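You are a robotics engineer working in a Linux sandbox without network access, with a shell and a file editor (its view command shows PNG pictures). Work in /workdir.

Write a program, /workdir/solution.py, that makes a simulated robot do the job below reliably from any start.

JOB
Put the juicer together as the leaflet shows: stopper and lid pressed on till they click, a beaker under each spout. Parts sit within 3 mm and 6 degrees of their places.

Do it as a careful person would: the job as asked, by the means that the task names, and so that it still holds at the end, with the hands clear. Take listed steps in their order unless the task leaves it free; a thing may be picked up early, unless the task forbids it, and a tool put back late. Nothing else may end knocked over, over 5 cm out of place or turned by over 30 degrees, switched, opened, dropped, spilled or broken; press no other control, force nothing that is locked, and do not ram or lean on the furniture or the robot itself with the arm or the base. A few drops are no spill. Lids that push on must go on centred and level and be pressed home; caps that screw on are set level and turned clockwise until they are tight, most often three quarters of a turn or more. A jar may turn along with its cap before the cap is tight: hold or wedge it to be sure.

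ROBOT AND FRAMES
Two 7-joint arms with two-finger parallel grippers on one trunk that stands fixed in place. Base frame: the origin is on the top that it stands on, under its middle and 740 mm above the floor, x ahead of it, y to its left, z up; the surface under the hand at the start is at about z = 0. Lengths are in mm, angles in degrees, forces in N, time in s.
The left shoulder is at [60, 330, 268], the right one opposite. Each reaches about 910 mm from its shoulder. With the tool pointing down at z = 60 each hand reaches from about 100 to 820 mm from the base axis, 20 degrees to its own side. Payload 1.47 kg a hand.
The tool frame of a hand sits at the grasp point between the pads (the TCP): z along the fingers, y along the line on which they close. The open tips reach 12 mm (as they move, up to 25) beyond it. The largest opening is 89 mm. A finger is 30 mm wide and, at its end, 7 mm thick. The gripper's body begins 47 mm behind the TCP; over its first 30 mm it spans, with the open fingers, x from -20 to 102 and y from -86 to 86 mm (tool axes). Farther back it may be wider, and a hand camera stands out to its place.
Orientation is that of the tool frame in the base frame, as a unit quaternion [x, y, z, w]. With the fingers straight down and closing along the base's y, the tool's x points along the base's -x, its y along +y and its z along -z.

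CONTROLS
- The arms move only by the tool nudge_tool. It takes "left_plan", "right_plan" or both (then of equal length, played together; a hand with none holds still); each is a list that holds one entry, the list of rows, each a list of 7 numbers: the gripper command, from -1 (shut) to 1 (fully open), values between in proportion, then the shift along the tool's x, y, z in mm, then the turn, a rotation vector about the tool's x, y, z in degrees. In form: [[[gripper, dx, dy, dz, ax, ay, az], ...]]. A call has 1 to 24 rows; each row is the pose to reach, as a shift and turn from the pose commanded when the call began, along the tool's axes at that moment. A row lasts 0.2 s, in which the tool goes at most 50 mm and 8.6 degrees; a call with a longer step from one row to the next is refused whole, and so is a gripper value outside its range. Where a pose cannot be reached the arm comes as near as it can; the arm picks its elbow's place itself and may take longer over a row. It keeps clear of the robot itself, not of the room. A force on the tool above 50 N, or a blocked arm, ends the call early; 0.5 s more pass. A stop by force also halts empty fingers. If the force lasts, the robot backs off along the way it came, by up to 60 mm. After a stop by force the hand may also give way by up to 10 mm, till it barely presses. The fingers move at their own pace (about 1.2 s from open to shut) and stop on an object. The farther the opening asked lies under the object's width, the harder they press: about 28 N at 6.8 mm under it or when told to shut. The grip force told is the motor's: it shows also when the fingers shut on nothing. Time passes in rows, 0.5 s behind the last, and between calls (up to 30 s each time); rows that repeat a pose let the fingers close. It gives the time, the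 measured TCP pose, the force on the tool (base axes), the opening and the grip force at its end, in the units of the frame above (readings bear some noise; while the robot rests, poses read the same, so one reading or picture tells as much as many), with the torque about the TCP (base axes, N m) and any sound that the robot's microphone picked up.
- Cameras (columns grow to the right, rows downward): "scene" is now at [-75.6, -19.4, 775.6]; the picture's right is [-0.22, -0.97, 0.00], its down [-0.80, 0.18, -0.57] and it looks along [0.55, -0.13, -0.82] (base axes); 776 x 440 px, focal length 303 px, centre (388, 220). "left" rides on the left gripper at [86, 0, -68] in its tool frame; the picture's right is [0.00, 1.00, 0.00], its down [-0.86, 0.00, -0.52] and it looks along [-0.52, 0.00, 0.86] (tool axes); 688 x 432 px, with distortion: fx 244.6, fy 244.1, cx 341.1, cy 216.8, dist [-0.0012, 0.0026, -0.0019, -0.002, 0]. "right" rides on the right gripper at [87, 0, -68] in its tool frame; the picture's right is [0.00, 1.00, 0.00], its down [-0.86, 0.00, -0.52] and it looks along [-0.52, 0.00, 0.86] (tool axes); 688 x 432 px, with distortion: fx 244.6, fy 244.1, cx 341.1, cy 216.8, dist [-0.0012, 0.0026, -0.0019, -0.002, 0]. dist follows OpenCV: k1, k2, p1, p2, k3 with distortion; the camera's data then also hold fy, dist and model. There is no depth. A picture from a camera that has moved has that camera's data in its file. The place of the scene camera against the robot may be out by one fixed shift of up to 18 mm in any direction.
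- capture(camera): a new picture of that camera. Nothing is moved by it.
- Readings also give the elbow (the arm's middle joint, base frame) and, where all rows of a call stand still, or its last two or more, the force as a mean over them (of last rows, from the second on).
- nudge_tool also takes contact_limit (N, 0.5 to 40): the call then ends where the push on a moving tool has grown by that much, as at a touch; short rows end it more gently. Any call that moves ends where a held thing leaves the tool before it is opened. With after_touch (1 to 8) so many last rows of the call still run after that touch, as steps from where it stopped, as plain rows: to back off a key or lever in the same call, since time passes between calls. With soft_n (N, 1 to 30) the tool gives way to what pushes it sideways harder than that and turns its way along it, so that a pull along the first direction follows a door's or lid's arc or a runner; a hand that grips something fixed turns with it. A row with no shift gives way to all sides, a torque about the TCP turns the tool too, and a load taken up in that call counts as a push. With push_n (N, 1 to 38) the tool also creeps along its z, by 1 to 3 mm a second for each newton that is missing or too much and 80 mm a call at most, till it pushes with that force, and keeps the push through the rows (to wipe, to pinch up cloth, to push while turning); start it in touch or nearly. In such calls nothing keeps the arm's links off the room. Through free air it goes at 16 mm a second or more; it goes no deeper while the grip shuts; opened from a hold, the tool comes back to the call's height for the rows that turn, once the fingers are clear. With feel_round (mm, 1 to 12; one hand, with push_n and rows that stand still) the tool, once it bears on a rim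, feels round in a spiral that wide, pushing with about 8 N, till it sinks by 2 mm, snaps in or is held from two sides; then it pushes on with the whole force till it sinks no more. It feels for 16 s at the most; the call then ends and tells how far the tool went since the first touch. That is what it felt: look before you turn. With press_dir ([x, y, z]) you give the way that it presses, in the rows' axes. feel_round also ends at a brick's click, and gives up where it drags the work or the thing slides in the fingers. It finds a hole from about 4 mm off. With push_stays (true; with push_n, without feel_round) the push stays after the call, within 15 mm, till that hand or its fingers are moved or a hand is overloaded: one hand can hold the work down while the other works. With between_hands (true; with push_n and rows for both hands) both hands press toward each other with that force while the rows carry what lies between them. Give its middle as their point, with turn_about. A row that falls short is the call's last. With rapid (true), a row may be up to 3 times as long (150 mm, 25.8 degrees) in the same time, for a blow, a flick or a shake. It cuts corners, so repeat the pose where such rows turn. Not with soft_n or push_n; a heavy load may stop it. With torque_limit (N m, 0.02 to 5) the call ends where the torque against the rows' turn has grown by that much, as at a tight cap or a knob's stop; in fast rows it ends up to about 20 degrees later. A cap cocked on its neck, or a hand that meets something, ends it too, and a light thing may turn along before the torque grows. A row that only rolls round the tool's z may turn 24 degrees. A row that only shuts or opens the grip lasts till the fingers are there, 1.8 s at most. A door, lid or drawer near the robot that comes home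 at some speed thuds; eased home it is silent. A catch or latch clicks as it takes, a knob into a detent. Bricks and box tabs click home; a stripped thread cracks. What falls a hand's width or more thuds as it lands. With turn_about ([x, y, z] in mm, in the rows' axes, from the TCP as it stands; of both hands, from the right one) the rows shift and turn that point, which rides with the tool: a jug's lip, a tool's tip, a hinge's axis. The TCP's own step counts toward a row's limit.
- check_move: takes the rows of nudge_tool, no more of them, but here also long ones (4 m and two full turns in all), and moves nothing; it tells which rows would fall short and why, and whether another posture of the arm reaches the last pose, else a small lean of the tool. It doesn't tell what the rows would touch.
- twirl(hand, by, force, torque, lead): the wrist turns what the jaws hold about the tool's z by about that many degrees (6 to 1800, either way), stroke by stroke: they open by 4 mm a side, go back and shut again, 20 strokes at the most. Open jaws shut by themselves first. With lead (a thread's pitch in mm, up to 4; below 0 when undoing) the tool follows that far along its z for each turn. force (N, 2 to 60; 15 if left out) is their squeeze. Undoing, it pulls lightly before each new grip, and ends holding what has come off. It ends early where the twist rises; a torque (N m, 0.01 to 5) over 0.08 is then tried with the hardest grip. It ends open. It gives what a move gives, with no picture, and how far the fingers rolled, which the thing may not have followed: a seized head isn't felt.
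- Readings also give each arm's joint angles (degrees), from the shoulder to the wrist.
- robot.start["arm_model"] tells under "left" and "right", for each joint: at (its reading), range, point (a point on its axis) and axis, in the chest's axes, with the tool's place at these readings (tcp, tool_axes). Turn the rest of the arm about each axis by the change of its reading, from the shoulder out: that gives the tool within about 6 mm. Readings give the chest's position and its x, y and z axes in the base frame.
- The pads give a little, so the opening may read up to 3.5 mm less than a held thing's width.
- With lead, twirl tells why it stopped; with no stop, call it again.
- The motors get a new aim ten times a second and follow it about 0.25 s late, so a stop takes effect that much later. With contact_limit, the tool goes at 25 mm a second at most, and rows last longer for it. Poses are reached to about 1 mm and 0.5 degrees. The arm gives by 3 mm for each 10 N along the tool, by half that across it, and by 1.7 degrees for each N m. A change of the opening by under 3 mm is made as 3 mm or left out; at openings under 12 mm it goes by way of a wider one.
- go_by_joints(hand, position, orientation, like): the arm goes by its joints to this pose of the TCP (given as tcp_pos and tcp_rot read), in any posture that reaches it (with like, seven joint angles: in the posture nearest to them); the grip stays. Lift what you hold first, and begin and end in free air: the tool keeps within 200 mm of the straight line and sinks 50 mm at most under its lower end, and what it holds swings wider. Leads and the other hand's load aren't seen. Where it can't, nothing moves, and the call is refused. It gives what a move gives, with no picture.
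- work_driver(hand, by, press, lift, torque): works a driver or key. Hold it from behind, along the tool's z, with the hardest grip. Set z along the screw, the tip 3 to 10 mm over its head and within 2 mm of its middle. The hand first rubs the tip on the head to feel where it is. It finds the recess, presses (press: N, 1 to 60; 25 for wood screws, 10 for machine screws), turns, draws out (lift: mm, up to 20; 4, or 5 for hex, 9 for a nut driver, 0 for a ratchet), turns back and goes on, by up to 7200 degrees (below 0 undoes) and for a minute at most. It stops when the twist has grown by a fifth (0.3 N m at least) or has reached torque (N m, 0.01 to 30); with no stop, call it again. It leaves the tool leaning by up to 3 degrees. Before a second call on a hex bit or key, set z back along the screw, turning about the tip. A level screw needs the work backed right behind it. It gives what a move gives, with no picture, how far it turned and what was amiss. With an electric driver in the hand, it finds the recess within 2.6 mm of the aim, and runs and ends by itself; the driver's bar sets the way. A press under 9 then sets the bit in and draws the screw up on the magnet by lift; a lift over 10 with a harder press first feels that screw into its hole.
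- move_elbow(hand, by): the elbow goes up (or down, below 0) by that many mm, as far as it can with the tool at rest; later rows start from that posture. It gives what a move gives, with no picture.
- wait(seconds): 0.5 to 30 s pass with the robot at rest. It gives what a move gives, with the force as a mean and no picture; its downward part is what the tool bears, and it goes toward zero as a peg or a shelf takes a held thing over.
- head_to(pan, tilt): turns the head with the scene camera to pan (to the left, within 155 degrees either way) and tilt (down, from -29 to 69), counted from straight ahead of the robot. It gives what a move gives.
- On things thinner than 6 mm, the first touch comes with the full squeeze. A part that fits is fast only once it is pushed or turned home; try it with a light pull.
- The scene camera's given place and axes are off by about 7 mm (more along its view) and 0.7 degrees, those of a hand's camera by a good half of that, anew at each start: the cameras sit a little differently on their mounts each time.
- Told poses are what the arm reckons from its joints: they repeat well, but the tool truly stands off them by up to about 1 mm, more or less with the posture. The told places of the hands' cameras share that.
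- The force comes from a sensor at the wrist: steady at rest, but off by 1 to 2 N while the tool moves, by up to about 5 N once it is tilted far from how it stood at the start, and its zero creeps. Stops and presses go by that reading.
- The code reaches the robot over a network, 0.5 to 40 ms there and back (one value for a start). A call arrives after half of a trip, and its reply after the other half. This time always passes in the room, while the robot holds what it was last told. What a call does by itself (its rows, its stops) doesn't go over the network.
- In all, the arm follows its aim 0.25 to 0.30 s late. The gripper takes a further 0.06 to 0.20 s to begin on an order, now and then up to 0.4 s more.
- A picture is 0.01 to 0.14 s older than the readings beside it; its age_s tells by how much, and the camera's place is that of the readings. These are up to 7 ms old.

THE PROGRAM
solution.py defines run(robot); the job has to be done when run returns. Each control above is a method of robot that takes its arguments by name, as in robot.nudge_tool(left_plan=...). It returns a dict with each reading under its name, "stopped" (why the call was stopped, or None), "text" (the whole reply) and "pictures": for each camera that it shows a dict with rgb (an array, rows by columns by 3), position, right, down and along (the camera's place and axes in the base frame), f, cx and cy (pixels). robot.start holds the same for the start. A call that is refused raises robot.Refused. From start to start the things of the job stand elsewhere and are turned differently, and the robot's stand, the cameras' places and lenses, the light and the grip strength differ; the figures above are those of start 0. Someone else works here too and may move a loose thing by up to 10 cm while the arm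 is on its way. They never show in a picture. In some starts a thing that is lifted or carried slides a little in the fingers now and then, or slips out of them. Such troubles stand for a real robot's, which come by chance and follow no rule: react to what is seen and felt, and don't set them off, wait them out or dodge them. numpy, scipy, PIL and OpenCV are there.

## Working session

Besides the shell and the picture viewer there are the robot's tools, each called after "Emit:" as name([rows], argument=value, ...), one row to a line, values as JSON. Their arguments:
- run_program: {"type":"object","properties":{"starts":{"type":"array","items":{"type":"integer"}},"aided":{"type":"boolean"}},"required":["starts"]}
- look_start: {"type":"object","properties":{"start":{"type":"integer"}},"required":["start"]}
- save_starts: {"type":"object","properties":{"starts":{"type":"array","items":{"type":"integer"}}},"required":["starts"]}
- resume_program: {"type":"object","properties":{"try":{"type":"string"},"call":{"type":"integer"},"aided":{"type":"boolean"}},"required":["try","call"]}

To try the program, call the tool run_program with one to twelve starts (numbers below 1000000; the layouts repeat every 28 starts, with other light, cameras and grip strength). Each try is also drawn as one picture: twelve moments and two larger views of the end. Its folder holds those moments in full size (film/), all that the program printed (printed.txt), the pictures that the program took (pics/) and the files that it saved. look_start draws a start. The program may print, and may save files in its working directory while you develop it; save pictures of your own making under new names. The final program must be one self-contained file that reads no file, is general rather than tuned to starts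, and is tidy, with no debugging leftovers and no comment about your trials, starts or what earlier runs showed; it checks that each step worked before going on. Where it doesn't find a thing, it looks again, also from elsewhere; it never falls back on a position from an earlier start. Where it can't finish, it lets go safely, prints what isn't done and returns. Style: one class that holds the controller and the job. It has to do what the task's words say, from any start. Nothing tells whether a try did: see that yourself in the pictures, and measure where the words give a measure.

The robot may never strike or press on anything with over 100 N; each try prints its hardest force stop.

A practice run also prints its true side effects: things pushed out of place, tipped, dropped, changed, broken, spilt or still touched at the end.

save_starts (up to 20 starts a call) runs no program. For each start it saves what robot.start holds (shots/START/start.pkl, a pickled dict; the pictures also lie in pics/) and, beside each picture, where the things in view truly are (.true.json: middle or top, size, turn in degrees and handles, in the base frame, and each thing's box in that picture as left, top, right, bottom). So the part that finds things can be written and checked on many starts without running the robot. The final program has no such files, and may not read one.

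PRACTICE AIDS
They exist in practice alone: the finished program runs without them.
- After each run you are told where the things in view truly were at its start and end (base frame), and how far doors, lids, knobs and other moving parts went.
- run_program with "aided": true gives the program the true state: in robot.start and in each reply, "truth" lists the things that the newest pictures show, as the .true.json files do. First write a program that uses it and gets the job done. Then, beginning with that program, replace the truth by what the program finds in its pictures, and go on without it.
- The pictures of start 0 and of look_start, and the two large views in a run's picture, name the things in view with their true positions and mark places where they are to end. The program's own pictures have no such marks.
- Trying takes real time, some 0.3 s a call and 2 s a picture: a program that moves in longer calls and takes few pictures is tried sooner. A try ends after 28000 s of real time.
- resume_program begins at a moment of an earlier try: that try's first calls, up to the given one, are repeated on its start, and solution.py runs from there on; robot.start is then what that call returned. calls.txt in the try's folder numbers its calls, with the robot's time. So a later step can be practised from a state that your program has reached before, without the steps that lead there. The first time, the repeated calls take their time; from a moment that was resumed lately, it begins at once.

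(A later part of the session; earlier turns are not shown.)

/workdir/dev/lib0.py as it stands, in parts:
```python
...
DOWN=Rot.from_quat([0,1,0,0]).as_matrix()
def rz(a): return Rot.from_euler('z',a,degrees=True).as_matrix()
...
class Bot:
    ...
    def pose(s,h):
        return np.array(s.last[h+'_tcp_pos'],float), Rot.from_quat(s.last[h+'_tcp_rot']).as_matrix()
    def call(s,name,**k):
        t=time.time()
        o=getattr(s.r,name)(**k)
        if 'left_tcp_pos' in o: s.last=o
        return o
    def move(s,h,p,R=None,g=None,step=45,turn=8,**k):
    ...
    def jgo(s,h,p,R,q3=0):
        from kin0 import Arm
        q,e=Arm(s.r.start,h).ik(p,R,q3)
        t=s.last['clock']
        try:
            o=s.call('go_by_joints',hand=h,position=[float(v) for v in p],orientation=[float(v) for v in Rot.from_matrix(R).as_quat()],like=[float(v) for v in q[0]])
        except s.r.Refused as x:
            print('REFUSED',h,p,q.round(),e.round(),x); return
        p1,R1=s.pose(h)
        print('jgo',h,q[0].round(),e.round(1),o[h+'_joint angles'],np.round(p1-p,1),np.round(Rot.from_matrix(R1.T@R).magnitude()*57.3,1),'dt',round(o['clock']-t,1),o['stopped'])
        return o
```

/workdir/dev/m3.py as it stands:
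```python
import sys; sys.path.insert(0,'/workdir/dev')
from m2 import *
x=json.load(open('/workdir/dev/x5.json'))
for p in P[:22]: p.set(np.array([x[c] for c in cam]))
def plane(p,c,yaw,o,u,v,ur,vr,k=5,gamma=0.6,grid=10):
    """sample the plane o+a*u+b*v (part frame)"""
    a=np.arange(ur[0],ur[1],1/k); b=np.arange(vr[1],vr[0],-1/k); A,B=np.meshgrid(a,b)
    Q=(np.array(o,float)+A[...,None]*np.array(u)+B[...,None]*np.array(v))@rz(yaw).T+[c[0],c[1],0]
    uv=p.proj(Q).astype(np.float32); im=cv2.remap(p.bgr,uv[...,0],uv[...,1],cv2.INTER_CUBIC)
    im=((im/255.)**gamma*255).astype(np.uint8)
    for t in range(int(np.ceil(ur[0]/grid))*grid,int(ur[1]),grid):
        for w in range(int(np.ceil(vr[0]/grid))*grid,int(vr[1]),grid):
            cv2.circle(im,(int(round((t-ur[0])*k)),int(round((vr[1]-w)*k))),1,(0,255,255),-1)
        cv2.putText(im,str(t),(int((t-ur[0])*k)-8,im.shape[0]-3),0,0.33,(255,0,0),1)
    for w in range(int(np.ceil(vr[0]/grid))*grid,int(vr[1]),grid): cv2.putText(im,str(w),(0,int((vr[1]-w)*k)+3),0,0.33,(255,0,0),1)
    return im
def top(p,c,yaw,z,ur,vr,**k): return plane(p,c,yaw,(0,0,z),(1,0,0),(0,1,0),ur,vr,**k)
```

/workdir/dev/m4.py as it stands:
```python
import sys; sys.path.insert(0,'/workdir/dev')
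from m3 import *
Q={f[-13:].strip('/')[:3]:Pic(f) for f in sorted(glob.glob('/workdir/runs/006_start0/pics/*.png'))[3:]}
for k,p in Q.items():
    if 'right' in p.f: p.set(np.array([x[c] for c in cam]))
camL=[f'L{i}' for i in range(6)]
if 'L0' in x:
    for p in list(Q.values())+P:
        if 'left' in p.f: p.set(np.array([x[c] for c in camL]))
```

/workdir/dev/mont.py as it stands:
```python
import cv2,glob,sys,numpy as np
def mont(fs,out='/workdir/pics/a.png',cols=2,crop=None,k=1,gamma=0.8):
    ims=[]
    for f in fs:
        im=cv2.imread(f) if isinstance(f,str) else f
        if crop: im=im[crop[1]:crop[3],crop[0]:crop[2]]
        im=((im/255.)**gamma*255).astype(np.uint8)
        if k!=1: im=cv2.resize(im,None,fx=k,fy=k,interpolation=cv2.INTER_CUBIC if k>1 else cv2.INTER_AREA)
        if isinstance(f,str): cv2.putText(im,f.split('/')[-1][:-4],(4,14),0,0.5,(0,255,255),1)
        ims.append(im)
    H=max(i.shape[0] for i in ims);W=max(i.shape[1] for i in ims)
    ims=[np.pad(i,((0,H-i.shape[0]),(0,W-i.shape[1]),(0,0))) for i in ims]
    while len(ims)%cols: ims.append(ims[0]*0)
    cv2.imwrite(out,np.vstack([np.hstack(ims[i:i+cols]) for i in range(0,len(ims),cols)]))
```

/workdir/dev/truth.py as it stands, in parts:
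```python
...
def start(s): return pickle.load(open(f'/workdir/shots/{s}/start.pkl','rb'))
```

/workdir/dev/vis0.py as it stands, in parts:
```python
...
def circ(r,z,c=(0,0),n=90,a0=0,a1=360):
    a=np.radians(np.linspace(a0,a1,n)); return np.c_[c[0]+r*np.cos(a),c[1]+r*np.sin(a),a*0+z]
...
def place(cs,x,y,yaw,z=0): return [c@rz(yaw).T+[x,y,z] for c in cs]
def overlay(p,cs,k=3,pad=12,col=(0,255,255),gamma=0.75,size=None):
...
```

View /workdir/pics/a.png

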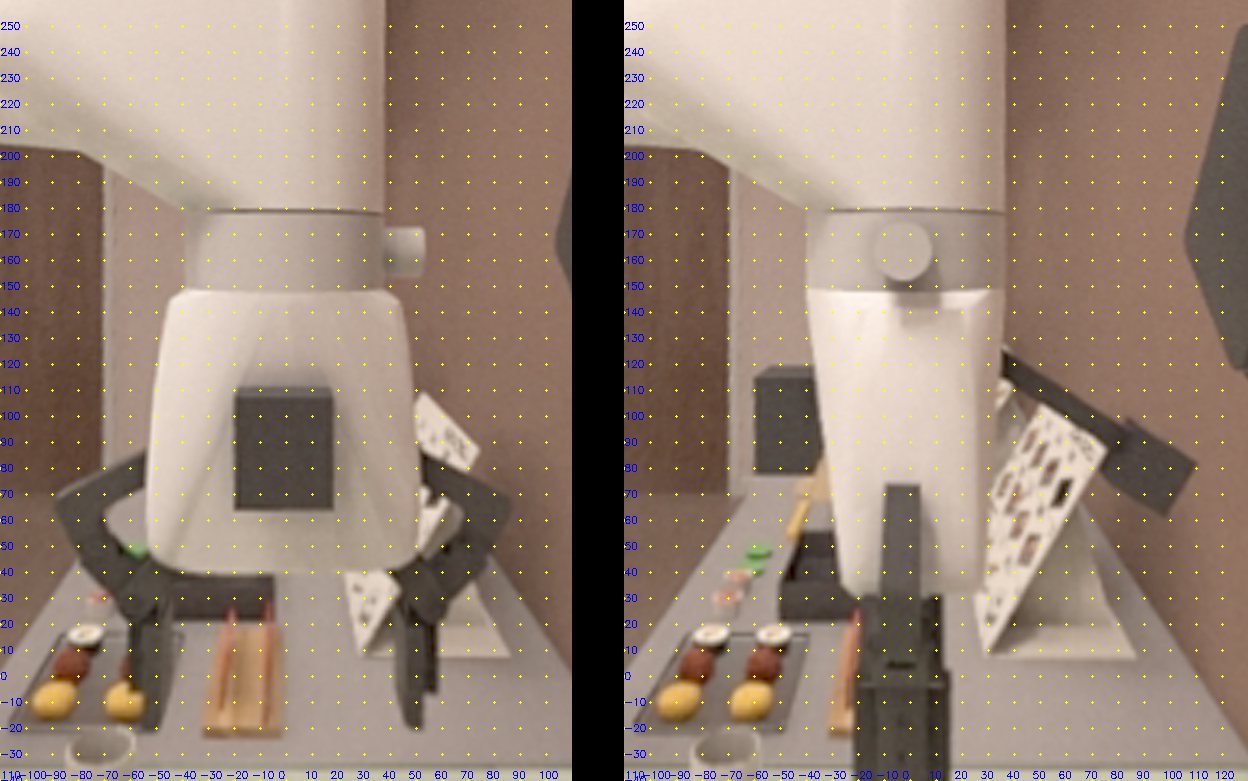

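View /workdir/pics/b.png

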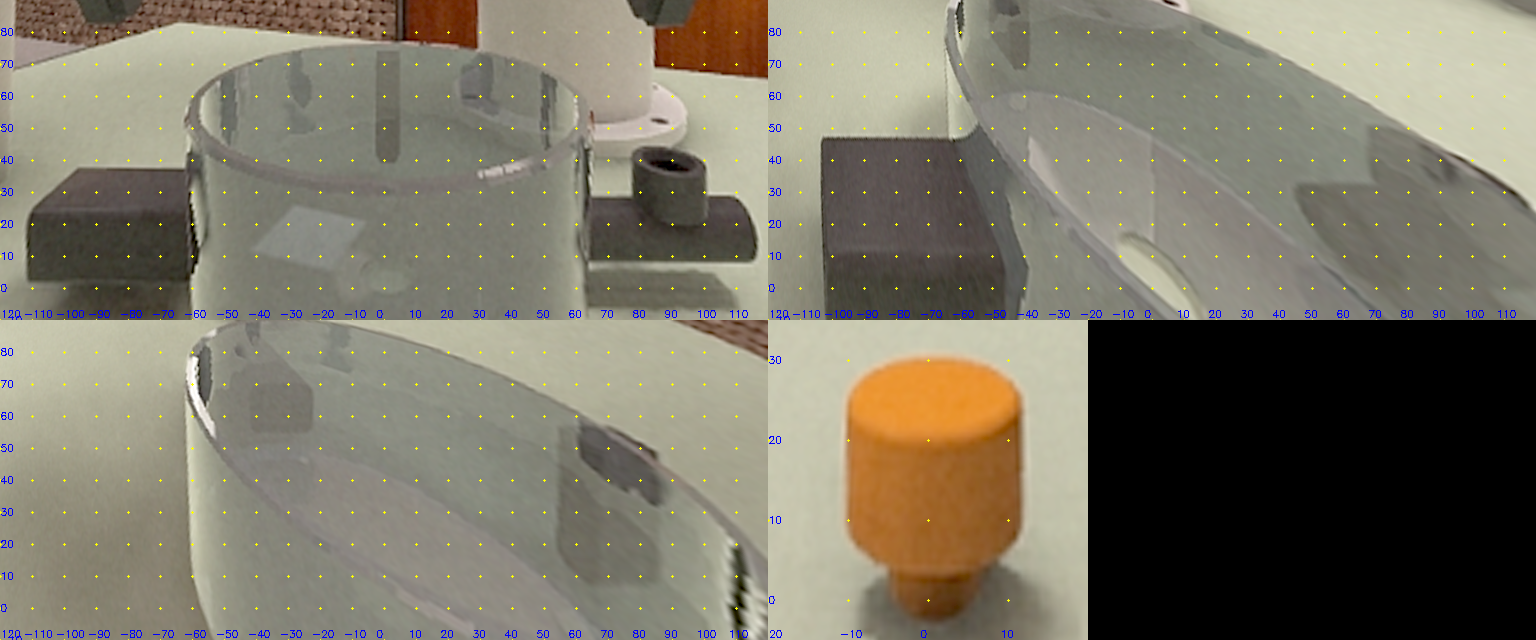

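```bash
cd /workdir; python - <<'E'
import sys; sys.path.insert(0,'/workdir/dev')
from m4 import *
B=P[14:18]+[Q['020'],Q['025'],Q['030']]
x.update(wo=59.5,wh=62,sx=87.5,sz=40,so=11,si2=7.5,kw=5,ky=76.5,kz=54,px=106,pw=14,pz=32)
def W(cs,x): return place(cs,x['wx'],x['wy'],x['wyaw'])
def rim(x): return W([circ(x['wo'],x['wh'])],x)
def sock(x): return W([circ(x['so'],x['sz'],(x['sx'],0),30),circ(x['si2'],x['sz'],(x['sx'],0),30)],x)
def rect(w,a,b,z): return [seg((-w,a,z),(-w,b,z))[1:-1],seg((-w,b,z),(w,b,z))[1:-1],seg((w,b,z),(w,a,z))[1:-1]]
def key(x): return W(rect(x['kw'],62,x['ky'],x['kz']),x)
def pulp(x): return W([c@rz(90).T for c in rect(x['pw'],70,x['px'],x['pz'])],x)
x=fit([(p,'R',rim) for p in B],x,['wx','wy','wo','wh'],Ls=(2,1.5))
x=fit([(p,'R',sock) for p in B[:5]],x,['sx','sz','so','si2','wyaw'],Ls=(3,2,1.5))
x=fit([(p,'R',key) for p in B[:4]],x,['kw','ky','kz'],Ls=(4,3,2,1.5))
x=fit([(p,'R',pulp) for p in (B[0],B[2],B[3],B[4],B[6])],x,['px','pw','pz'],Ls=(3,2,1.5))
ims=[overlay(p,rim(x)+sock(x)+key(x)+pulp(x),size=520) for p in (B[1],B[2],B[3])]
# lid
x.update(lyaw=139,lo=64.5,lh=55,cy=-27,co=23.5,cin=20,tz=22,tyy=76,tww=5)
c=np.array([487,-452,0])-rz(139)@[0,5.5,0]; x['lx'],x['ly']=c[:2]
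def Ld(cs,x): return place(cs,x['lx'],x['ly'],x['lyaw'])
def ltop(x): return Ld([circ(x['lo'],x['lh'])],x)
def chute(x): return Ld([circ(x['co'],115,(0,x['cy']),50),circ(x['cin'],115,(0,x['cy']),50)],x)
def tab(x): return Ld(rect(x['tww'],66,x['tyy'],x['tz']),x)
LL=P[8:13]+[Q['035'],Q['040']]
x=fit([(p,'R',ltop) for p in LL],x,['lx','ly','lo','lh'],Ls=(8,6,4,3,2,1.5))
x=fit([(p,'R',chute) for p in LL],x,['cy','co','cin','lyaw'],Ls=(6,4,3,2,1.5))
x=fit([(p,'R',tab) for p in LL],x,['tz','tyy','tww'],Ls=(4,3,2,1.5))
ims+=[overlay(p,ltop(x)+chute(x)+tab(x),size=450,pad=30) for p in (LL[2],LL[5],LL[6])]
mont(ims,cols=3,gamma=1)
json.dump(x,open('dev/x5.json','w'))
def side(p,c,w,h,k=3.5):
    az=np.degrees(np.arctan2(c[1]-p.p[1],c[0]-p.p[0]))
    return plane(p,c,az-90,(0,0,0),(1,0,0),(0,0,1),(-w,w),(-20,h),k=k)
mont([side(Q['069'],(265,278),56,110),side(Q['074'],(456,32),56,110),side(Q['079'],(419,176),56,110),side(Q['084'],(278,41),60,110)],'pics/b.png',cols=4,gamma=1)
E
```

```text
{'wx': 234.31, 'wy': -371.58, 'wo': 59.29, 'wh': 61.86} med 0.45 531
{'sx': 87.1, 'sz': 40.33, 'so': 10.56, 'si2': 7.83, 'wyaw': 110.58} med 0.32 265
{'kw': 4.47, 'ky': 75.18, 'kz': 54.75} med 0.1 70
{'px': 104.06, 'pw': 14.81, 'pz': 31.01} med 0.36 88
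{'lx': 491.21, 'ly': -448.36, 'lo': 60.21, 'lh': 52.5} med 0.27 527
{'cy': -28.13, 'co': 23.16, 'cin': 23.15, 'lyaw': 138.22} med 0.51 538
{'tz': 21.86, 'tyy': 75.62, 'tww': 4.47} med 0.23 126
```

View /workdir/pics/a.png

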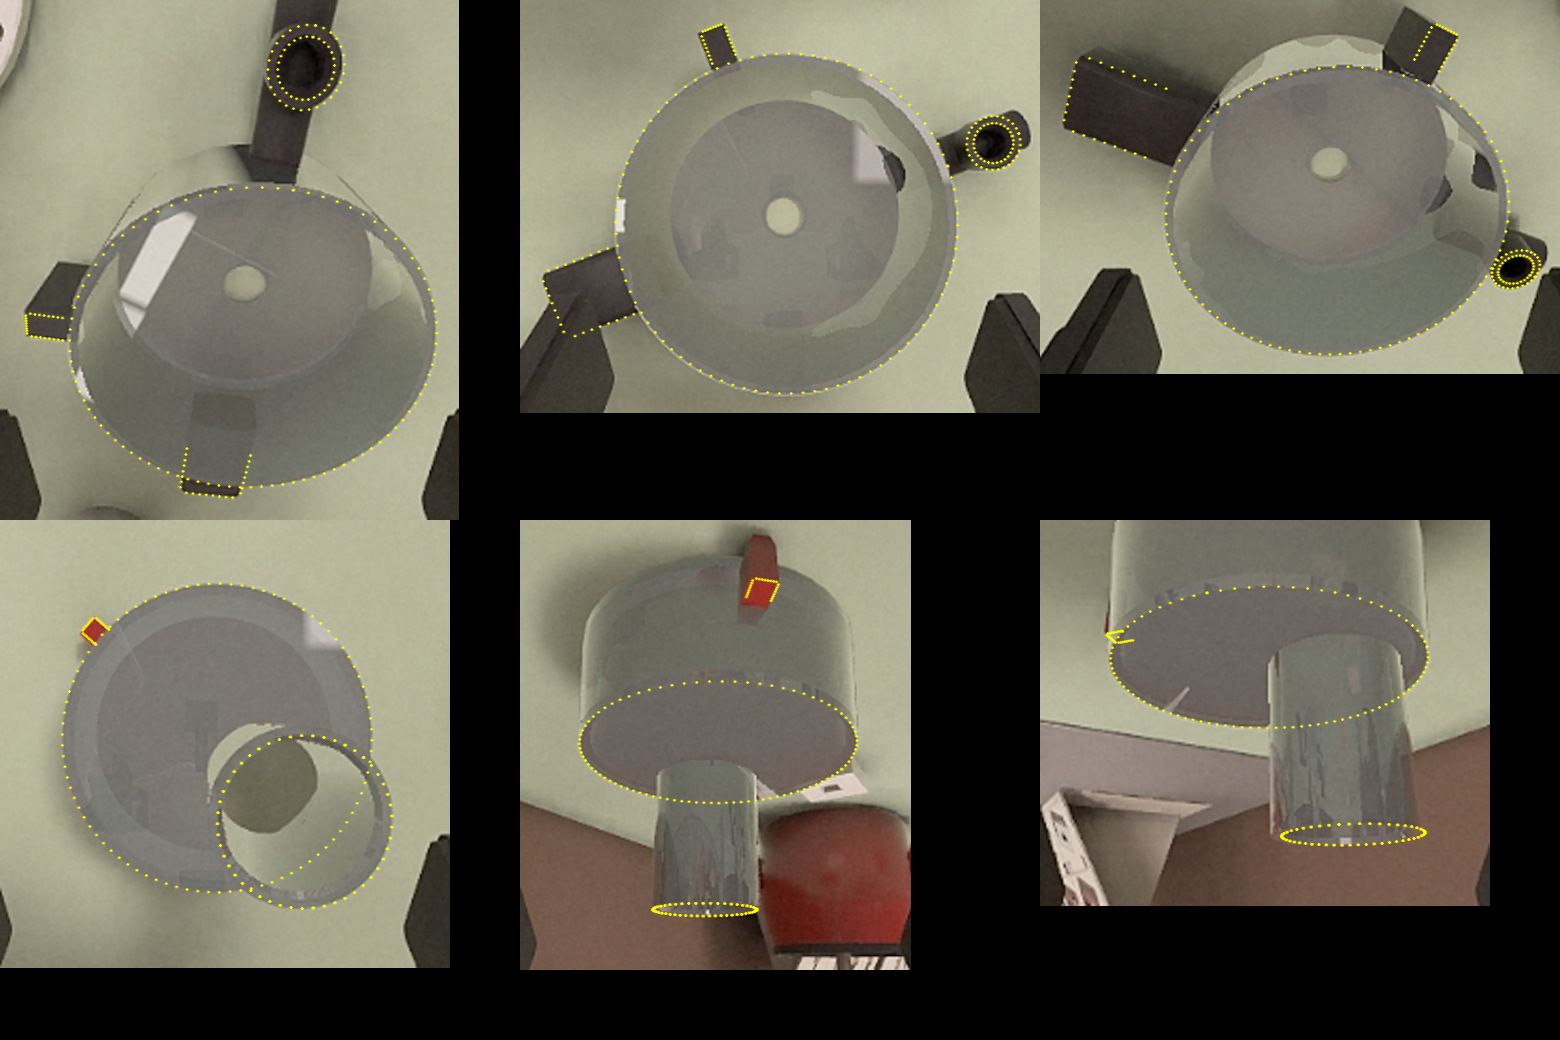

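View /workdir/pics/b.png

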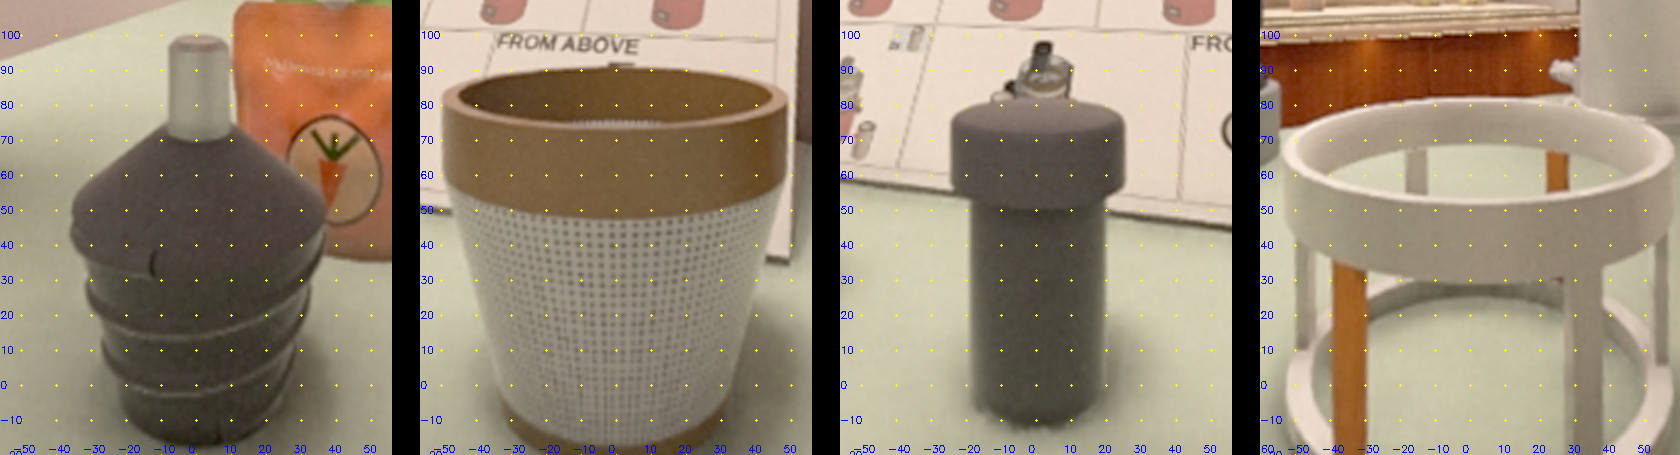

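```bash
cd /workdir; cat >> dev/lib0.py <<'E'
    def rep(s,h,tag):
        o=s.last; extra={k:v for k,v in o.items() if not any(k.startswith(a) for a in ('left','right','chest','head','text','pictures','clock','truth'))}
        print(tag,'t',o['clock'],o[h+'_tcp_pos'],'F',o[h+'_contact_force'],'T',o[h+'_ft_torque'],'gap',o[h+'_finger_gap'],o[h+'_finger_force'],extra)
    def fine(s,h,p,R,n=3,verbose=False):
        for i in range(n):
            p1,R1=s.pose(h); e=np.linalg.norm(p1-p); a=Rot.from_matrix(R1.T@R).magnitude()*57.3
            if verbose: print('  fine',np.round(p1-p,1),round(a,2))
            if e<0.3 and a<0.2: break
            s.move(h,p,R)
    def gap(s,h,g):
        s.grip[h]=-1 if g<=0 else min(1,g/44.5-1)
        s.call('nudge_tool',**{h+'_plan':[[[s.grip[h],0,0,0,0,0,0]]]})
    def dz(s,h,d,n=None,**k):
        p,R=s.pose(h); v=R.T@[0,0,d]; n=n or int(min(24,max(1,np.ceil(abs(d)/5))))
        return s.call('nudge_tool',**{h+'_plan':[[[s.grip[h],*map(float,v*i/n),0,0,0] for i in range(1,n+1)]]},**k)
    def pick(s,h,p,hd,g,top=330):
        R=rz(hd)@DOWN; p=np.array(p,float)
        s.jgo(h,[p[0],p[1],top],R); s.gap(h,g); s.move(h,p+[0,0,40],R); s.fine(h,p+[0,0,40],R,4,True); s.rep(h,'above')
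        s.move(h,p,R,step=10); s.rep(h,'down'); s.gap(h,0); s.rep(h,'shut'); s.move(h,p+[0,0,30],R,step=10); s.call('wait',seconds=.5); s.rep(h,'lifted'); s.r.capture(camera=h)
        s.move(h,[p[0],p[1],top],R)
    def put(s,h,p,hd,drop,top=330,lim=8):
        R=rz(hd)@DOWN; p=np.array(p,float)
        s.jgo(h,[p[0],p[1],top],R); s.move(h,p,R); s.fine(h,p,R,4,True); s.rep(h,'over'); s.r.capture(camera=h)
        s.dz(h,-drop,contact_limit=lim); s.rep(h,'touch'); s.r.capture(camera=h)
    def leave(s,h,g,top=330):
        s.gap(h,g); s.rep(h,'open'); p,R=s.pose(h); s.move(h,p+[0,0,30],R,step=10); s.move(h,[p[0],p[1],top],R); s.r.capture(camera=h)
def u(a): return np.array([np.cos(np.radians(a)),np.sin(np.radians(a)),0])
E
cat > solution.py <<'E'
import sys; sys.path.insert(0,'/workdir/dev')
exec(open('/workdir/dev/lib0.py').read())
def run(robot):
    b=Bot(robot); h='right'
    b.jgo('left',[60,730,400],rz(0)@DOWN)
    B=np.array([527.3,-142.2,0]); by=73.1; Z=np.array([0,0,1.])
    W=np.array([234.3,-371.6,0]); wy=110.7
    # pinch opposite the key
    b.pick(h,W+58*u(wy-90)+(62-22+24.4)*Z,wy,30)
    b.put(h,B+58*u(by-90)+(64.4+175+10)*Z,by,80)
    b.leave(h,25)
    S=B+87*u(by)
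    b.pick(h,[370,-198,26-13+25],by+90,45)
    b.put(h,S+(38+160+15)*Z,by+90,40,lim=5)
    for i in range(8):
        b.dz(h,-2); b.rep(h,'press')
        if b.last[h+'_contact_force'][2]>30: break
    robot.capture(camera=h)
    b.leave(h,40)
E
```

```text
(no output)
```

Emit:
run_program(starts=[0])

```text
start 0: the program ran to its end; ended at 74 s after 62 calls; force stops 0; side effects: none; picture: runs/007_start0/film.png
truly, at the start (base frame, mm): juicer base middle [522.0, -141.0, 99.0], turned 73.0 degrees; juicer bowl middle [226.0, -372.0, 31.0], turned 111.0 degrees; wiper cage middle [278.0, 41.0, 36.0], turned 115.0 degrees; strainer middle [456.0, 32.0, 43.0], turned -160.0 degrees; auger middle [265.0, 278.0, 49.0], turned -114.0 degrees; pusher middle [419.0, 176.0, 39.0], turned -171.0 degrees; beaker middle [415.0, 293.0, 50.0], turned -172.0 degrees; beaker middle [246.0, -569.0, 50.0], turned 116.0 degrees; spout stopper middle [370.0, -198.0, 13.0], turned 141.0 degrees; juicer lid middle [487.0, -452.0, 58.0], turned 139.0 degrees; empty carrot pouch middle [293.0, 370.0, 60.0], turned 0.0 degrees; empty kale pouch middle [428.0, 370.0, 60.0], turned 0.0 degrees; stopper holder middle [483.0, -290.0, 8.0], turned -90.0 degrees; leaflet middle [642.0, 200.0, 133.0], turned -90.0 degrees; empty kale pouch middle [293.0, 455.0, 60.0], turned 0.0 degrees; empty carrot pouch middle [428.0, 455.0, 60.0], turned 0.0 degrees
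truly, at the end (base frame, mm): juicer base middle [522.0, -141.0, 99.0], turned 73.0 degrees; juicer bowl middle [520.0, -138.0, 149.0], turned 73.0 degrees; wiper cage middle [278.0, 41.0, 36.0], turned 115.0 degrees; strainer middle [456.0, 32.0, 43.0], turned -160.0 degrees; auger middle [265.0, 278.0, 49.0], turned -114.0 degrees; pusher middle [419.0, 176.0, 39.0], turned -171.0 degrees; beaker middle [415.0, 293.0, 50.0], turned -172.0 degrees; beaker middle [246.0, -569.0, 50.0], turned 116.0 degrees; spout stopper middle [553.0, -59.0, 161.0], turned 137.0 degrees; juicer lid middle [487.0, -452.0, 58.0], turned 139.0 degrees; leaflet middle [642.0, 200.0, 133.0], turned -90.0 degrees; stopper holder middle [483.0, -290.0, 8.0], turned -90.0 degrees; blue bridge middle [240.0, 695.0, 5.0], turned -90.0 degrees
] F [-0.2, 0.0, -0.1] T [0.0, -0.03, 0.0] gap 24.8 0.1 {'stopped': None}
jgo right [ 23. -28.   0. 126.   0.  81.  40.] [0.] [21.7, -27.8, 1.1, 126.5, 0.5, 81.0, 39.4] [ 0.3  0.2 -0.1] 0.2 dt 2.5 None
  fine [-1.   0.   0.5] 0.32
  fine [ 0.3 -0.6 -0.9] 0.46
  fine [-0.6  0.9  0.5] 0.16
  fine [ 0.4 -0.6  0.3] 0.16
above t 47.1 [369.3, -197.0, 77.0] F [0.1, 0.1, -0.1] T [-0.02, 0.02, 0.0] gap 44.8 0.1 {'stopped': None}
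down t 48.5 [370.2, -198.5, 38.5] F [0.1, -0.2, -0.2] T [0.01, 0.02, 0.0] gap 44.8 0.0 {'stopped': None}
shut t 49.8 [370.1, -198.6, 38.3] F [0.0, 0.0, 0.0] T [0.01, 0.01, 0.0] gap 20.8 27.9 {'stopped': None}
lifted t 52.0 [369.7, -197.3, 68.0] F [0.0, 0.1, 0.0] T [-0.03, 0.01, 0.0] gap 20.8 28.6 {'stopped': None}
jgo right [29. 17.  0. 78.  0. 85. 46.] [0.] [27.9, 17.5, 1.1, 77.8, -0.4, 84.8, 45.8] [ 0.  -0.9  0.7] 0.1 dt 2.5 None
  fine [-0.3  1.1 -0.6] 0.16
  fine [ 0.3 -0.1 -0.8] 0.19
  fine [ 0.4 -0.   0.4] 0.46
  fine [-0.4  0.2  0.1] 0.16
over t 61.5 [552.7, -59.0, 213.0] F [0.0, 0.1, -0.1] T [-0.02, 0.01, 0.0] gap 21.6 28.3 {'stopped': None}
touch t 63.4 [553.2, -58.6, 189.4] F [0.0, -0.3, 1.9] T [-0.02, 0.05, 0.0] gap 21.6 27.7 {'stopped': "stopped in row 7 (right hand): the force on the tool changed by as much as was asked; the commanded pose now lies on the row's line, as far along as the tool got", 'stopped in row 7 (right hand)': "the force on the tool changed by as much as was asked; the commanded pose now lies on the row's line, as far along as the tool got"}
press t 64.2 [553.4, -58.2, 189.0] F [0.0, 0.2, 3.3] T [-0.07, 0.05, 0.0] gap 21.6 28.1 {'stopped': None}
press t 65.0 [553.5, -58.1, 188.6] F [-0.4, 0.5, 5.8] T [-0.03, 0.09, 0.0] gap 21.6 28.1 {'stopped': None}
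press t 65.7 [553.5, -57.8, 188.2] F [-1.5, -0.2, 7.9] T [-0.07, 0.1, 0.0] gap 21.6 27.7 {'stopped': None}
press t 66.5 [553.7, -57.8, 188.1] F [-2.9, -0.9, 10.7] T [-0.1, 0.16, 0.0] gap 21.6 27.6 {'stopped': None}
press t 67.2 [553.5, -57.9, 187.8] F [-2.6, -1.5, 13.3] T [-0.11, 0.14, 0.0] gap 21.6 28.0 {'stopped': None}
press t 68.0 [553.8, -57.5, 187.5] F [-5.1, -2.2, 16.6] T [-0.11, 0.25, 0.01] gap 21.6 27.9 {'stopped': None}
press t 68.8 [553.7, -57.8, 187.5] F [-4.2, -1.8, 17.7] T [-0.11, 0.22, 0.0] gap 21.6 27.8 {'stopped': None}
press t 69.5 [553.8, -56.2, 186.0] F [-6.2, -1.8, 20.1] T [-0.19, 0.26, 0.02] gap 21.6 27.7 {'stopped': None, 'heard': 'snap'}
open t 71.8 [553.7, -55.5, 187.8] F [1.9, 2.7, 0.8] T [0.01, 0.0, 0.03] gap 40.0 0.1 {'stopped': None}
```

```bash
cd /workdir; head -22 runs/007_start0/printed.txt |cut -c1-200; python - <<'E'
import sys; sys.path.insert(0,'dev')
from mont import *
fs=sorted(glob.glob('runs/007_start0/pics/*.png'))[3:]
print([f[-13:] for f in fs])
mont([fs[i] for i in (0,1,2,3,5,8)],'pics/a.png',3,(90,60,600,432))
E
```

```text
jgo left [-90. -14.   0. 103.   0.  91.  90.] [0.] [-87.1, -13.5, -2.5, 102.8, -0.4, 90.8, 90.7] [ 0.2 -0.1 -0.4] 0.3 dt 5.2 None
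jgo right [ -5. -49.   0. 139.   0.  90.  64.] [0.] [-6.2, -49.4, 0.7, 139.2, 0.4, 90.3, 63.6] [0.1 0.3 0.1] 0.2 dt 4.7 None
  fine [0.1 0.8 0. ] 0.32
  fine [-0.4 -0.2 -0.4] 0.27
  fine [ 0.9 -0.7 -0.2] 0.26
  fine [-0.4  0.9  1. ] 0.27
above t 16.3 [288.4, -351.5, 104.3] F [0.0, 0.2, 0.0] T [-0.03, 0.01, 0.0] gap 29.6 0.0 {'stopped': None}
down t 17.7 [288.5, -350.8, 64.0] F [0.1, -0.1, 0.2] T [0.03, 0.02, 0.0] gap 29.6 0.1 {'stopped': None}
shut t 19.1 [288.5, -350.8, 64.4] F [-0.2, -0.1, 1.6] T [-0.08, 0.24, 0.0] gap 5.6 27.2 {'stopped': None}
lifted t 21.5 [288.5, -350.9, 94.3] F [0.2, 0.0, -1.7] T [0.04, -0.06, 0.0] gap 5.6 27.1 {'stopped': None}
jgo right [ 18.  15.   0.  82.   0.  84. 125.] [0.] [14.6, 14.5, 4.1, 81.8, -1.1, 83.6, 125.5] [ 0.  -1.1  1.1] 0.1 dt 2.8 None
  fine [-0.4  0.7 -0.7] 0.39
  fine [ 0.1 -0.1 -1.1] 0.19
  fine [ 0.2 -0.2 -0.2] 0.19
  fine [ 0.2 -0.2 -0.1] 0.19
over t 31.2 [582.6, -158.3, 250.7] F [-0.8, -2.0, -1.3] T [-0.13, -0.03, 0.27] gap 5.6 27.1 {'stopped': None}
touch t 34.9 [582.2, -157.4, 188.2] F [-0.6, -1.6, 0.2] T [0.04, 0.15, 0.28] gap 5.6 26.9 {'stopped': "stopped in row 15 (right hand): the force on the tool changed by as much as was asked; the comman
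open t 36.0 [582.0, -157.9, 187.8] F [-0.2, 0.0, -0.1] T [0.0, -0.03, 0.0] gap 24.8 0.1 {'stopped': None}
jgo right [ 23. -28.   0. 126.   0.  81.  40.] [0.] [21.7, -27.8, 1.1, 126.5, 0.5, 81.0, 39.4] [ 0.3  0.2 -0.1] 0.2 dt 2.5 None
  fine [-1.   0.   0.5] 0.32
  fine [ 0.3 -0.6 -0.9] 0.46
  fine [-0.6  0.9  0.5] 0.16
['016_right.png', '026_right.png', '029_right.png', '033_right.png', '048_right.png', '057_right.png', '060_right.png', '070_right.png', '075_right.png']
```

View /workdir/pics/a.png

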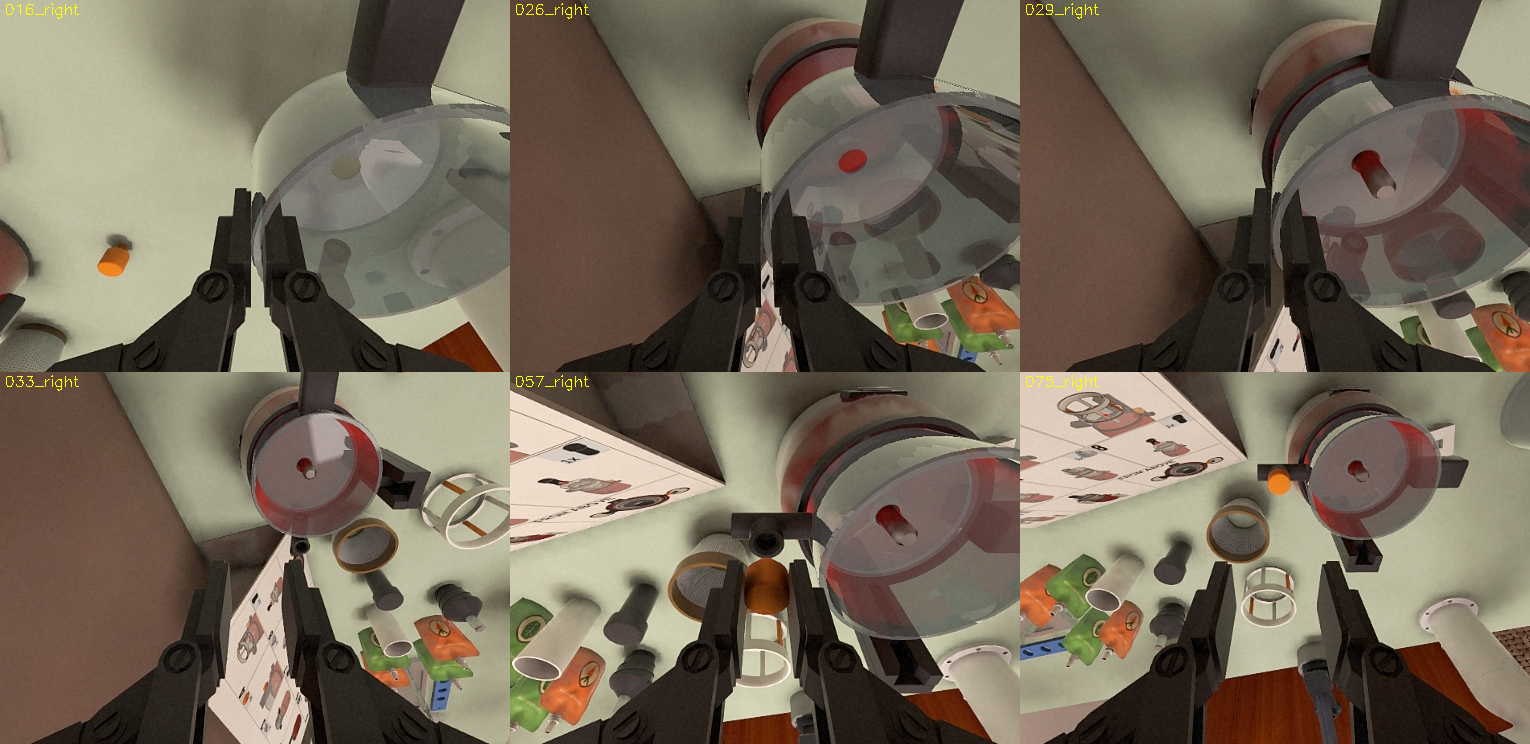

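```bash
cd /workdir; sed -i "s/q,e=Arm(s.r.start,h)/import pickle; q,e=Arm(pickle.load(open('\/workdir\/shots\/0\/start.pkl','rb')),h)/" dev/lib0.py
sed -i "s/s.fine(h,p+\[0,0,40\],R,4,True); //; s/s.fine(h,p,R,4,True); //" dev/lib0.py
sed -i "s/'clock','truth'))}/'clock','truth','stopped in'))}; extra['stopped']=(extra['stopped'] or '')[:75]/" dev/lib0.py
cat > solution.py <<'E'
import sys; sys.path.insert(0,'/workdir/dev')
exec(open('/workdir/dev/lib0.py').read())
def run(robot):
    print(robot.start.keys())
    b=Bot(robot); h='right'
    if 'right_tcp_pos' not in b.last: b.call('wait',seconds=.5)
    B=np.array([527.3,-142.2,0]); by=73.1; Z=np.array([0,0,1.])
    hd=-75
    b.pick(h,[278,41,71-10+24.4]+52*u(hd-90),hd,24)
    b.put(h,B+52*u(hd-90)+(85.4+185)*Z,hd,80,lim=5)
    b.leave(h,16)
    b.pick(h,[456,32,85-12+24.4]+45.5*u(hd-90),hd,24)
    b.put(h,B+45.5*u(hd-90)+(97.4+200)*Z,hd,95,lim=5)
    b.leave(h,16,350)
    b.jgo(h,[60,-730,400],rz(0)@DOWN)
    h='left'
    b.pick(h,[265,278,98-20+25],180,40)
    b.jgo(h,[300,60,200],rz(90)@DOWN); b.dz(h,-110,contact_limit=4); b.rep(h,'set'); P=b.pose(h)[0]; b.leave(h,40)
    b.pick(h,[419,176,78-16+22],180,75)
    b.jgo(h,[300,-50,200],rz(90)@DOWN); b.dz(h,-125,contact_limit=4); b.rep(h,'set'); P2=b.pose(h)[0]; b.leave(h,70)
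    b.jgo(h,[60,730,400],rz(0)@DOWN)
    h='right'
    b.pick(h,[P[0],P[1],103],-75,40)
    b.put(h,B+(103+215)*Z,-75,110,top=350,lim=5)
    b.leave(h,32,350)
    L=np.array([491.2,-448.4,0]); ly=138.5
    b.pick(h,L+28*u(ly-90)+(115-30+23)*Z,-75+ly-by+180,70,top=350)
    b.put(h,B+28*u(by-90)+(108+222)*Z,-75+180,70,top=360,lim=6)
    o=b.call('nudge_tool',right_plan=[[[-1,0,0,0,0,0,0]]*10],push_n=30); b.rep(h,'push'); print(o['text'][-400:])
    b.leave(h,66,370)
    b.pick(h,[P2[0],P2[1],84],-75,75)
    b.put(h,B+28*u(by-90)+(84+290)*Z,-75,80,top=385,lim=5)
    b.leave(h,66,385)
    robot.capture(camera='scene')
E
```

```text
(no output)
```

Emit:
resume_program(try="007_start0", call=61)

```text
start 0: the program ran to its end; ended at 252 s after 124 calls; force stops 0; side effects: none; picture: runs/008_start0/film.png
truly, at the start (base frame, mm): juicer base middle [522.0, -141.0, 99.0], turned 73.0 degrees; juicer bowl middle [226.0, -372.0, 31.0], turned 111.0 degrees; wiper cage middle [278.0, 41.0, 36.0], turned 115.0 degrees; strainer middle [456.0, 32.0, 43.0], turned -160.0 degrees; auger middle [265.0, 278.0, 49.0], turned -114.0 degrees; pusher middle [419.0, 176.0, 39.0], turned -171.0 degrees; beaker middle [415.0, 293.0, 50.0], turned -172.0 degrees; beaker middle [246.0, -569.0, 50.0], turned 116.0 degrees; spout stopper middle [370.0, -198.0, 13.0], turned 141.0 degrees; juicer lid middle [487.0, -452.0, 58.0], turned 139.0 degrees; empty carrot pouch middle [293.0, 370.0, 60.0], turned 0.0 degrees; empty kale pouch middle [428.0, 370.0, 60.0], turned 0.0 degrees; stopper holder middle [483.0, -290.0, 8.0], turned -90.0 degrees; leaflet middle [642.0, 200.0, 133.0], turned -90.0 degrees; empty kale pouch middle [293.0, 455.0, 60.0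], turned 0.0 degrees; empty carrot pouch middle [428.0, 455.0, 60.0], turned 0.0 degrees
truly, at the end (base frame, mm): juicer base middle [522.0, -141.0, 99.0], turned 73.0 degrees; juicer bowl middle [520.0, -138.0, 149.0], turned 73.0 degrees; wiper cage middle [527.0, -141.0, 159.0], turned 114.0 degrees; strainer middle [527.0, -142.0, 166.0], turned -159.0 degrees; auger middle [528.0, -142.0, 172.0], turned 156.0 degrees; pusher middle [553.0, -150.0, 269.0], turned 98.0 degrees; beaker middle [415.0, 293.0, 50.0], turned -172.0 degrees; beaker middle [246.0, -569.0, 50.0], turned 116.0 degrees; spout stopper middle [553.0, -60.0, 161.0], turned 137.0 degrees; juicer lid middle [522.0, -141.0, 233.0], turned 73.0 degrees; stopper holder middle [483.0, -290.0, 8.0], turned -90.0 degrees; blue bridge middle [240.0, 695.0, 5.0], turned -90.0 degrees
3, -426.9, 148.7] F [0.3, 0.2, 0.3] T [-0.02, 0.06, 0.0] gap 70.4 0.0 {'stopped': ''}
down t 209.9 [509.0, -427.4, 107.0] F [0.0, 0.1, 0.4] T [-0.01, 0.0, 0.0] gap 70.4 0.0 {'stopped': ''}
shut t 211.7 [508.9, -427.6, 106.9] F [0.0, 0.0, 0.2] T [0.08, -0.08, -0.01] gap 48.4 27.4 {'stopped': ''}
lifted t 214.1 [509.6, -427.6, 137.8] F [0.1, 0.0, -2.0] T [0.04, -0.02, 0.0] gap 48.4 27.7 {'stopped': ''}
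jgo right [20. 10.  0. 83. -0. 87. 95.] [0.] [18.2, 10.3, 2.0, 82.7, -0.3, 87.1, 95.0] [0.  0.2 0.1] 0.2 dt 2.7 None
over t 220.1 [554.1, -150.4, 330.2] F [0.1, 0.0, -1.8] T [0.0, -0.03, 0.0] gap 47.6 25.9 {'stopped': ''}
touch t 222.0 [555.1, -150.0, 309.2] F [0.1, 0.1, -2.4] T [-0.02, -0.02, 0.0] gap 47.6 26.1 {'stopped': 'stopped in row 7 (right hand): the force on the tool changed by as much as '}
push t 224.6 [559.4, -152.5, 284.7] F [6.9, -3.5, 19.8] T [-0.21, 0.72, 0.29] gap 51.2 27.6 {'stopped': ''}
.49, 13.5]
right_ft_torque: [-0.21, 0.72, 0.29]
right_finger_gap: 51.2
right_finger_force: 27.6
right_joint angles: [17.9, 10.0, 1.8, 95.4, -0.4, 74.3, 94.8]
right_elbow: [157.0, -296.9, 547.0]
right joints allow a turn about the tool's z of: [80.0, -270.0]
chest position: [-0.2, 0.0, 268.0]
chest axes: [[1.0, 0.0, 0.0003], [0.0, 1.0, -0.0001], [-0.0003, 0.0001, 1.0]]
head pan, tilt: [-12.9, 55.3]
open t 226.9 [559.7, -153.3, 283.0] F [0.1, -0.1, 0.0] T [0.01, 0.03, 0.0] gap 65.6 0.0 {'stopped': ''}
jgo right [ 49. -21.   0. 121.   0.  80. -56.] [0.] [49.4, -21.6, 0.0, 121.5, -0.1, 79.9, -55.6] [-0.3 -0.4  0.1] 0.1 dt 3.8 None
above t 235.3 [300.4, -49.9, 124.2] F [0.2, -0.3, 0.4] T [0.05, 0.03, 0.0] gap 74.4 0.1 {'stopped': ''}
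down t 236.8 [299.8, -50.4, 83.5] F [0.1, 0.0, 0.1] T [0.0, 0.02, 0.0] gap 74.4 0.0 {'stopped': ''}
shut t 238.7 [299.7, -50.4, 83.7] F [0.1, 0.0, 0.4] T [0.01, 0.02, 0.0] gap 49.2 26.6 {'stopped': ''}
lifted t 241.1 [300.7, -50.3, 114.2] F [0.1, 0.1, 0.0] T [-0.01, 0.01, 0.0] gap 49.2 26.4 {'stopped': ''}
jgo right [ 20.  11.   0.  77.  -0.  92. -85.] [0.] [20.4, 11.4, -0.4, 77.2, 0.0, 91.3, -85.2] [ 0.4  0.  -0.6] 0.3 dt 1.8 None
over t 245.2 [553.5, -151.1, 374.8] F [0.2, -0.1, -0.3] T [0.01, 0.03, 0.0] gap 48.8 25.2 {'stopped': ''}
touch t 248.6 [553.5, -150.3, 316.1] F [-0.4, -0.2, 0.9] T [0.01, 0.02, 0.0] gap 48.8 25.4 {'stopped': 'stopped in row 14 (right hand): the force on the tool changed by as much as', 'heard': 'snap'}
open t 249.8 [553.5, -150.3, 316.1] F [0.0, -0.1, 0.2] T [0.02, 0.0, 0.0] gap 65.6 0.0 {'stopped': ''}
```

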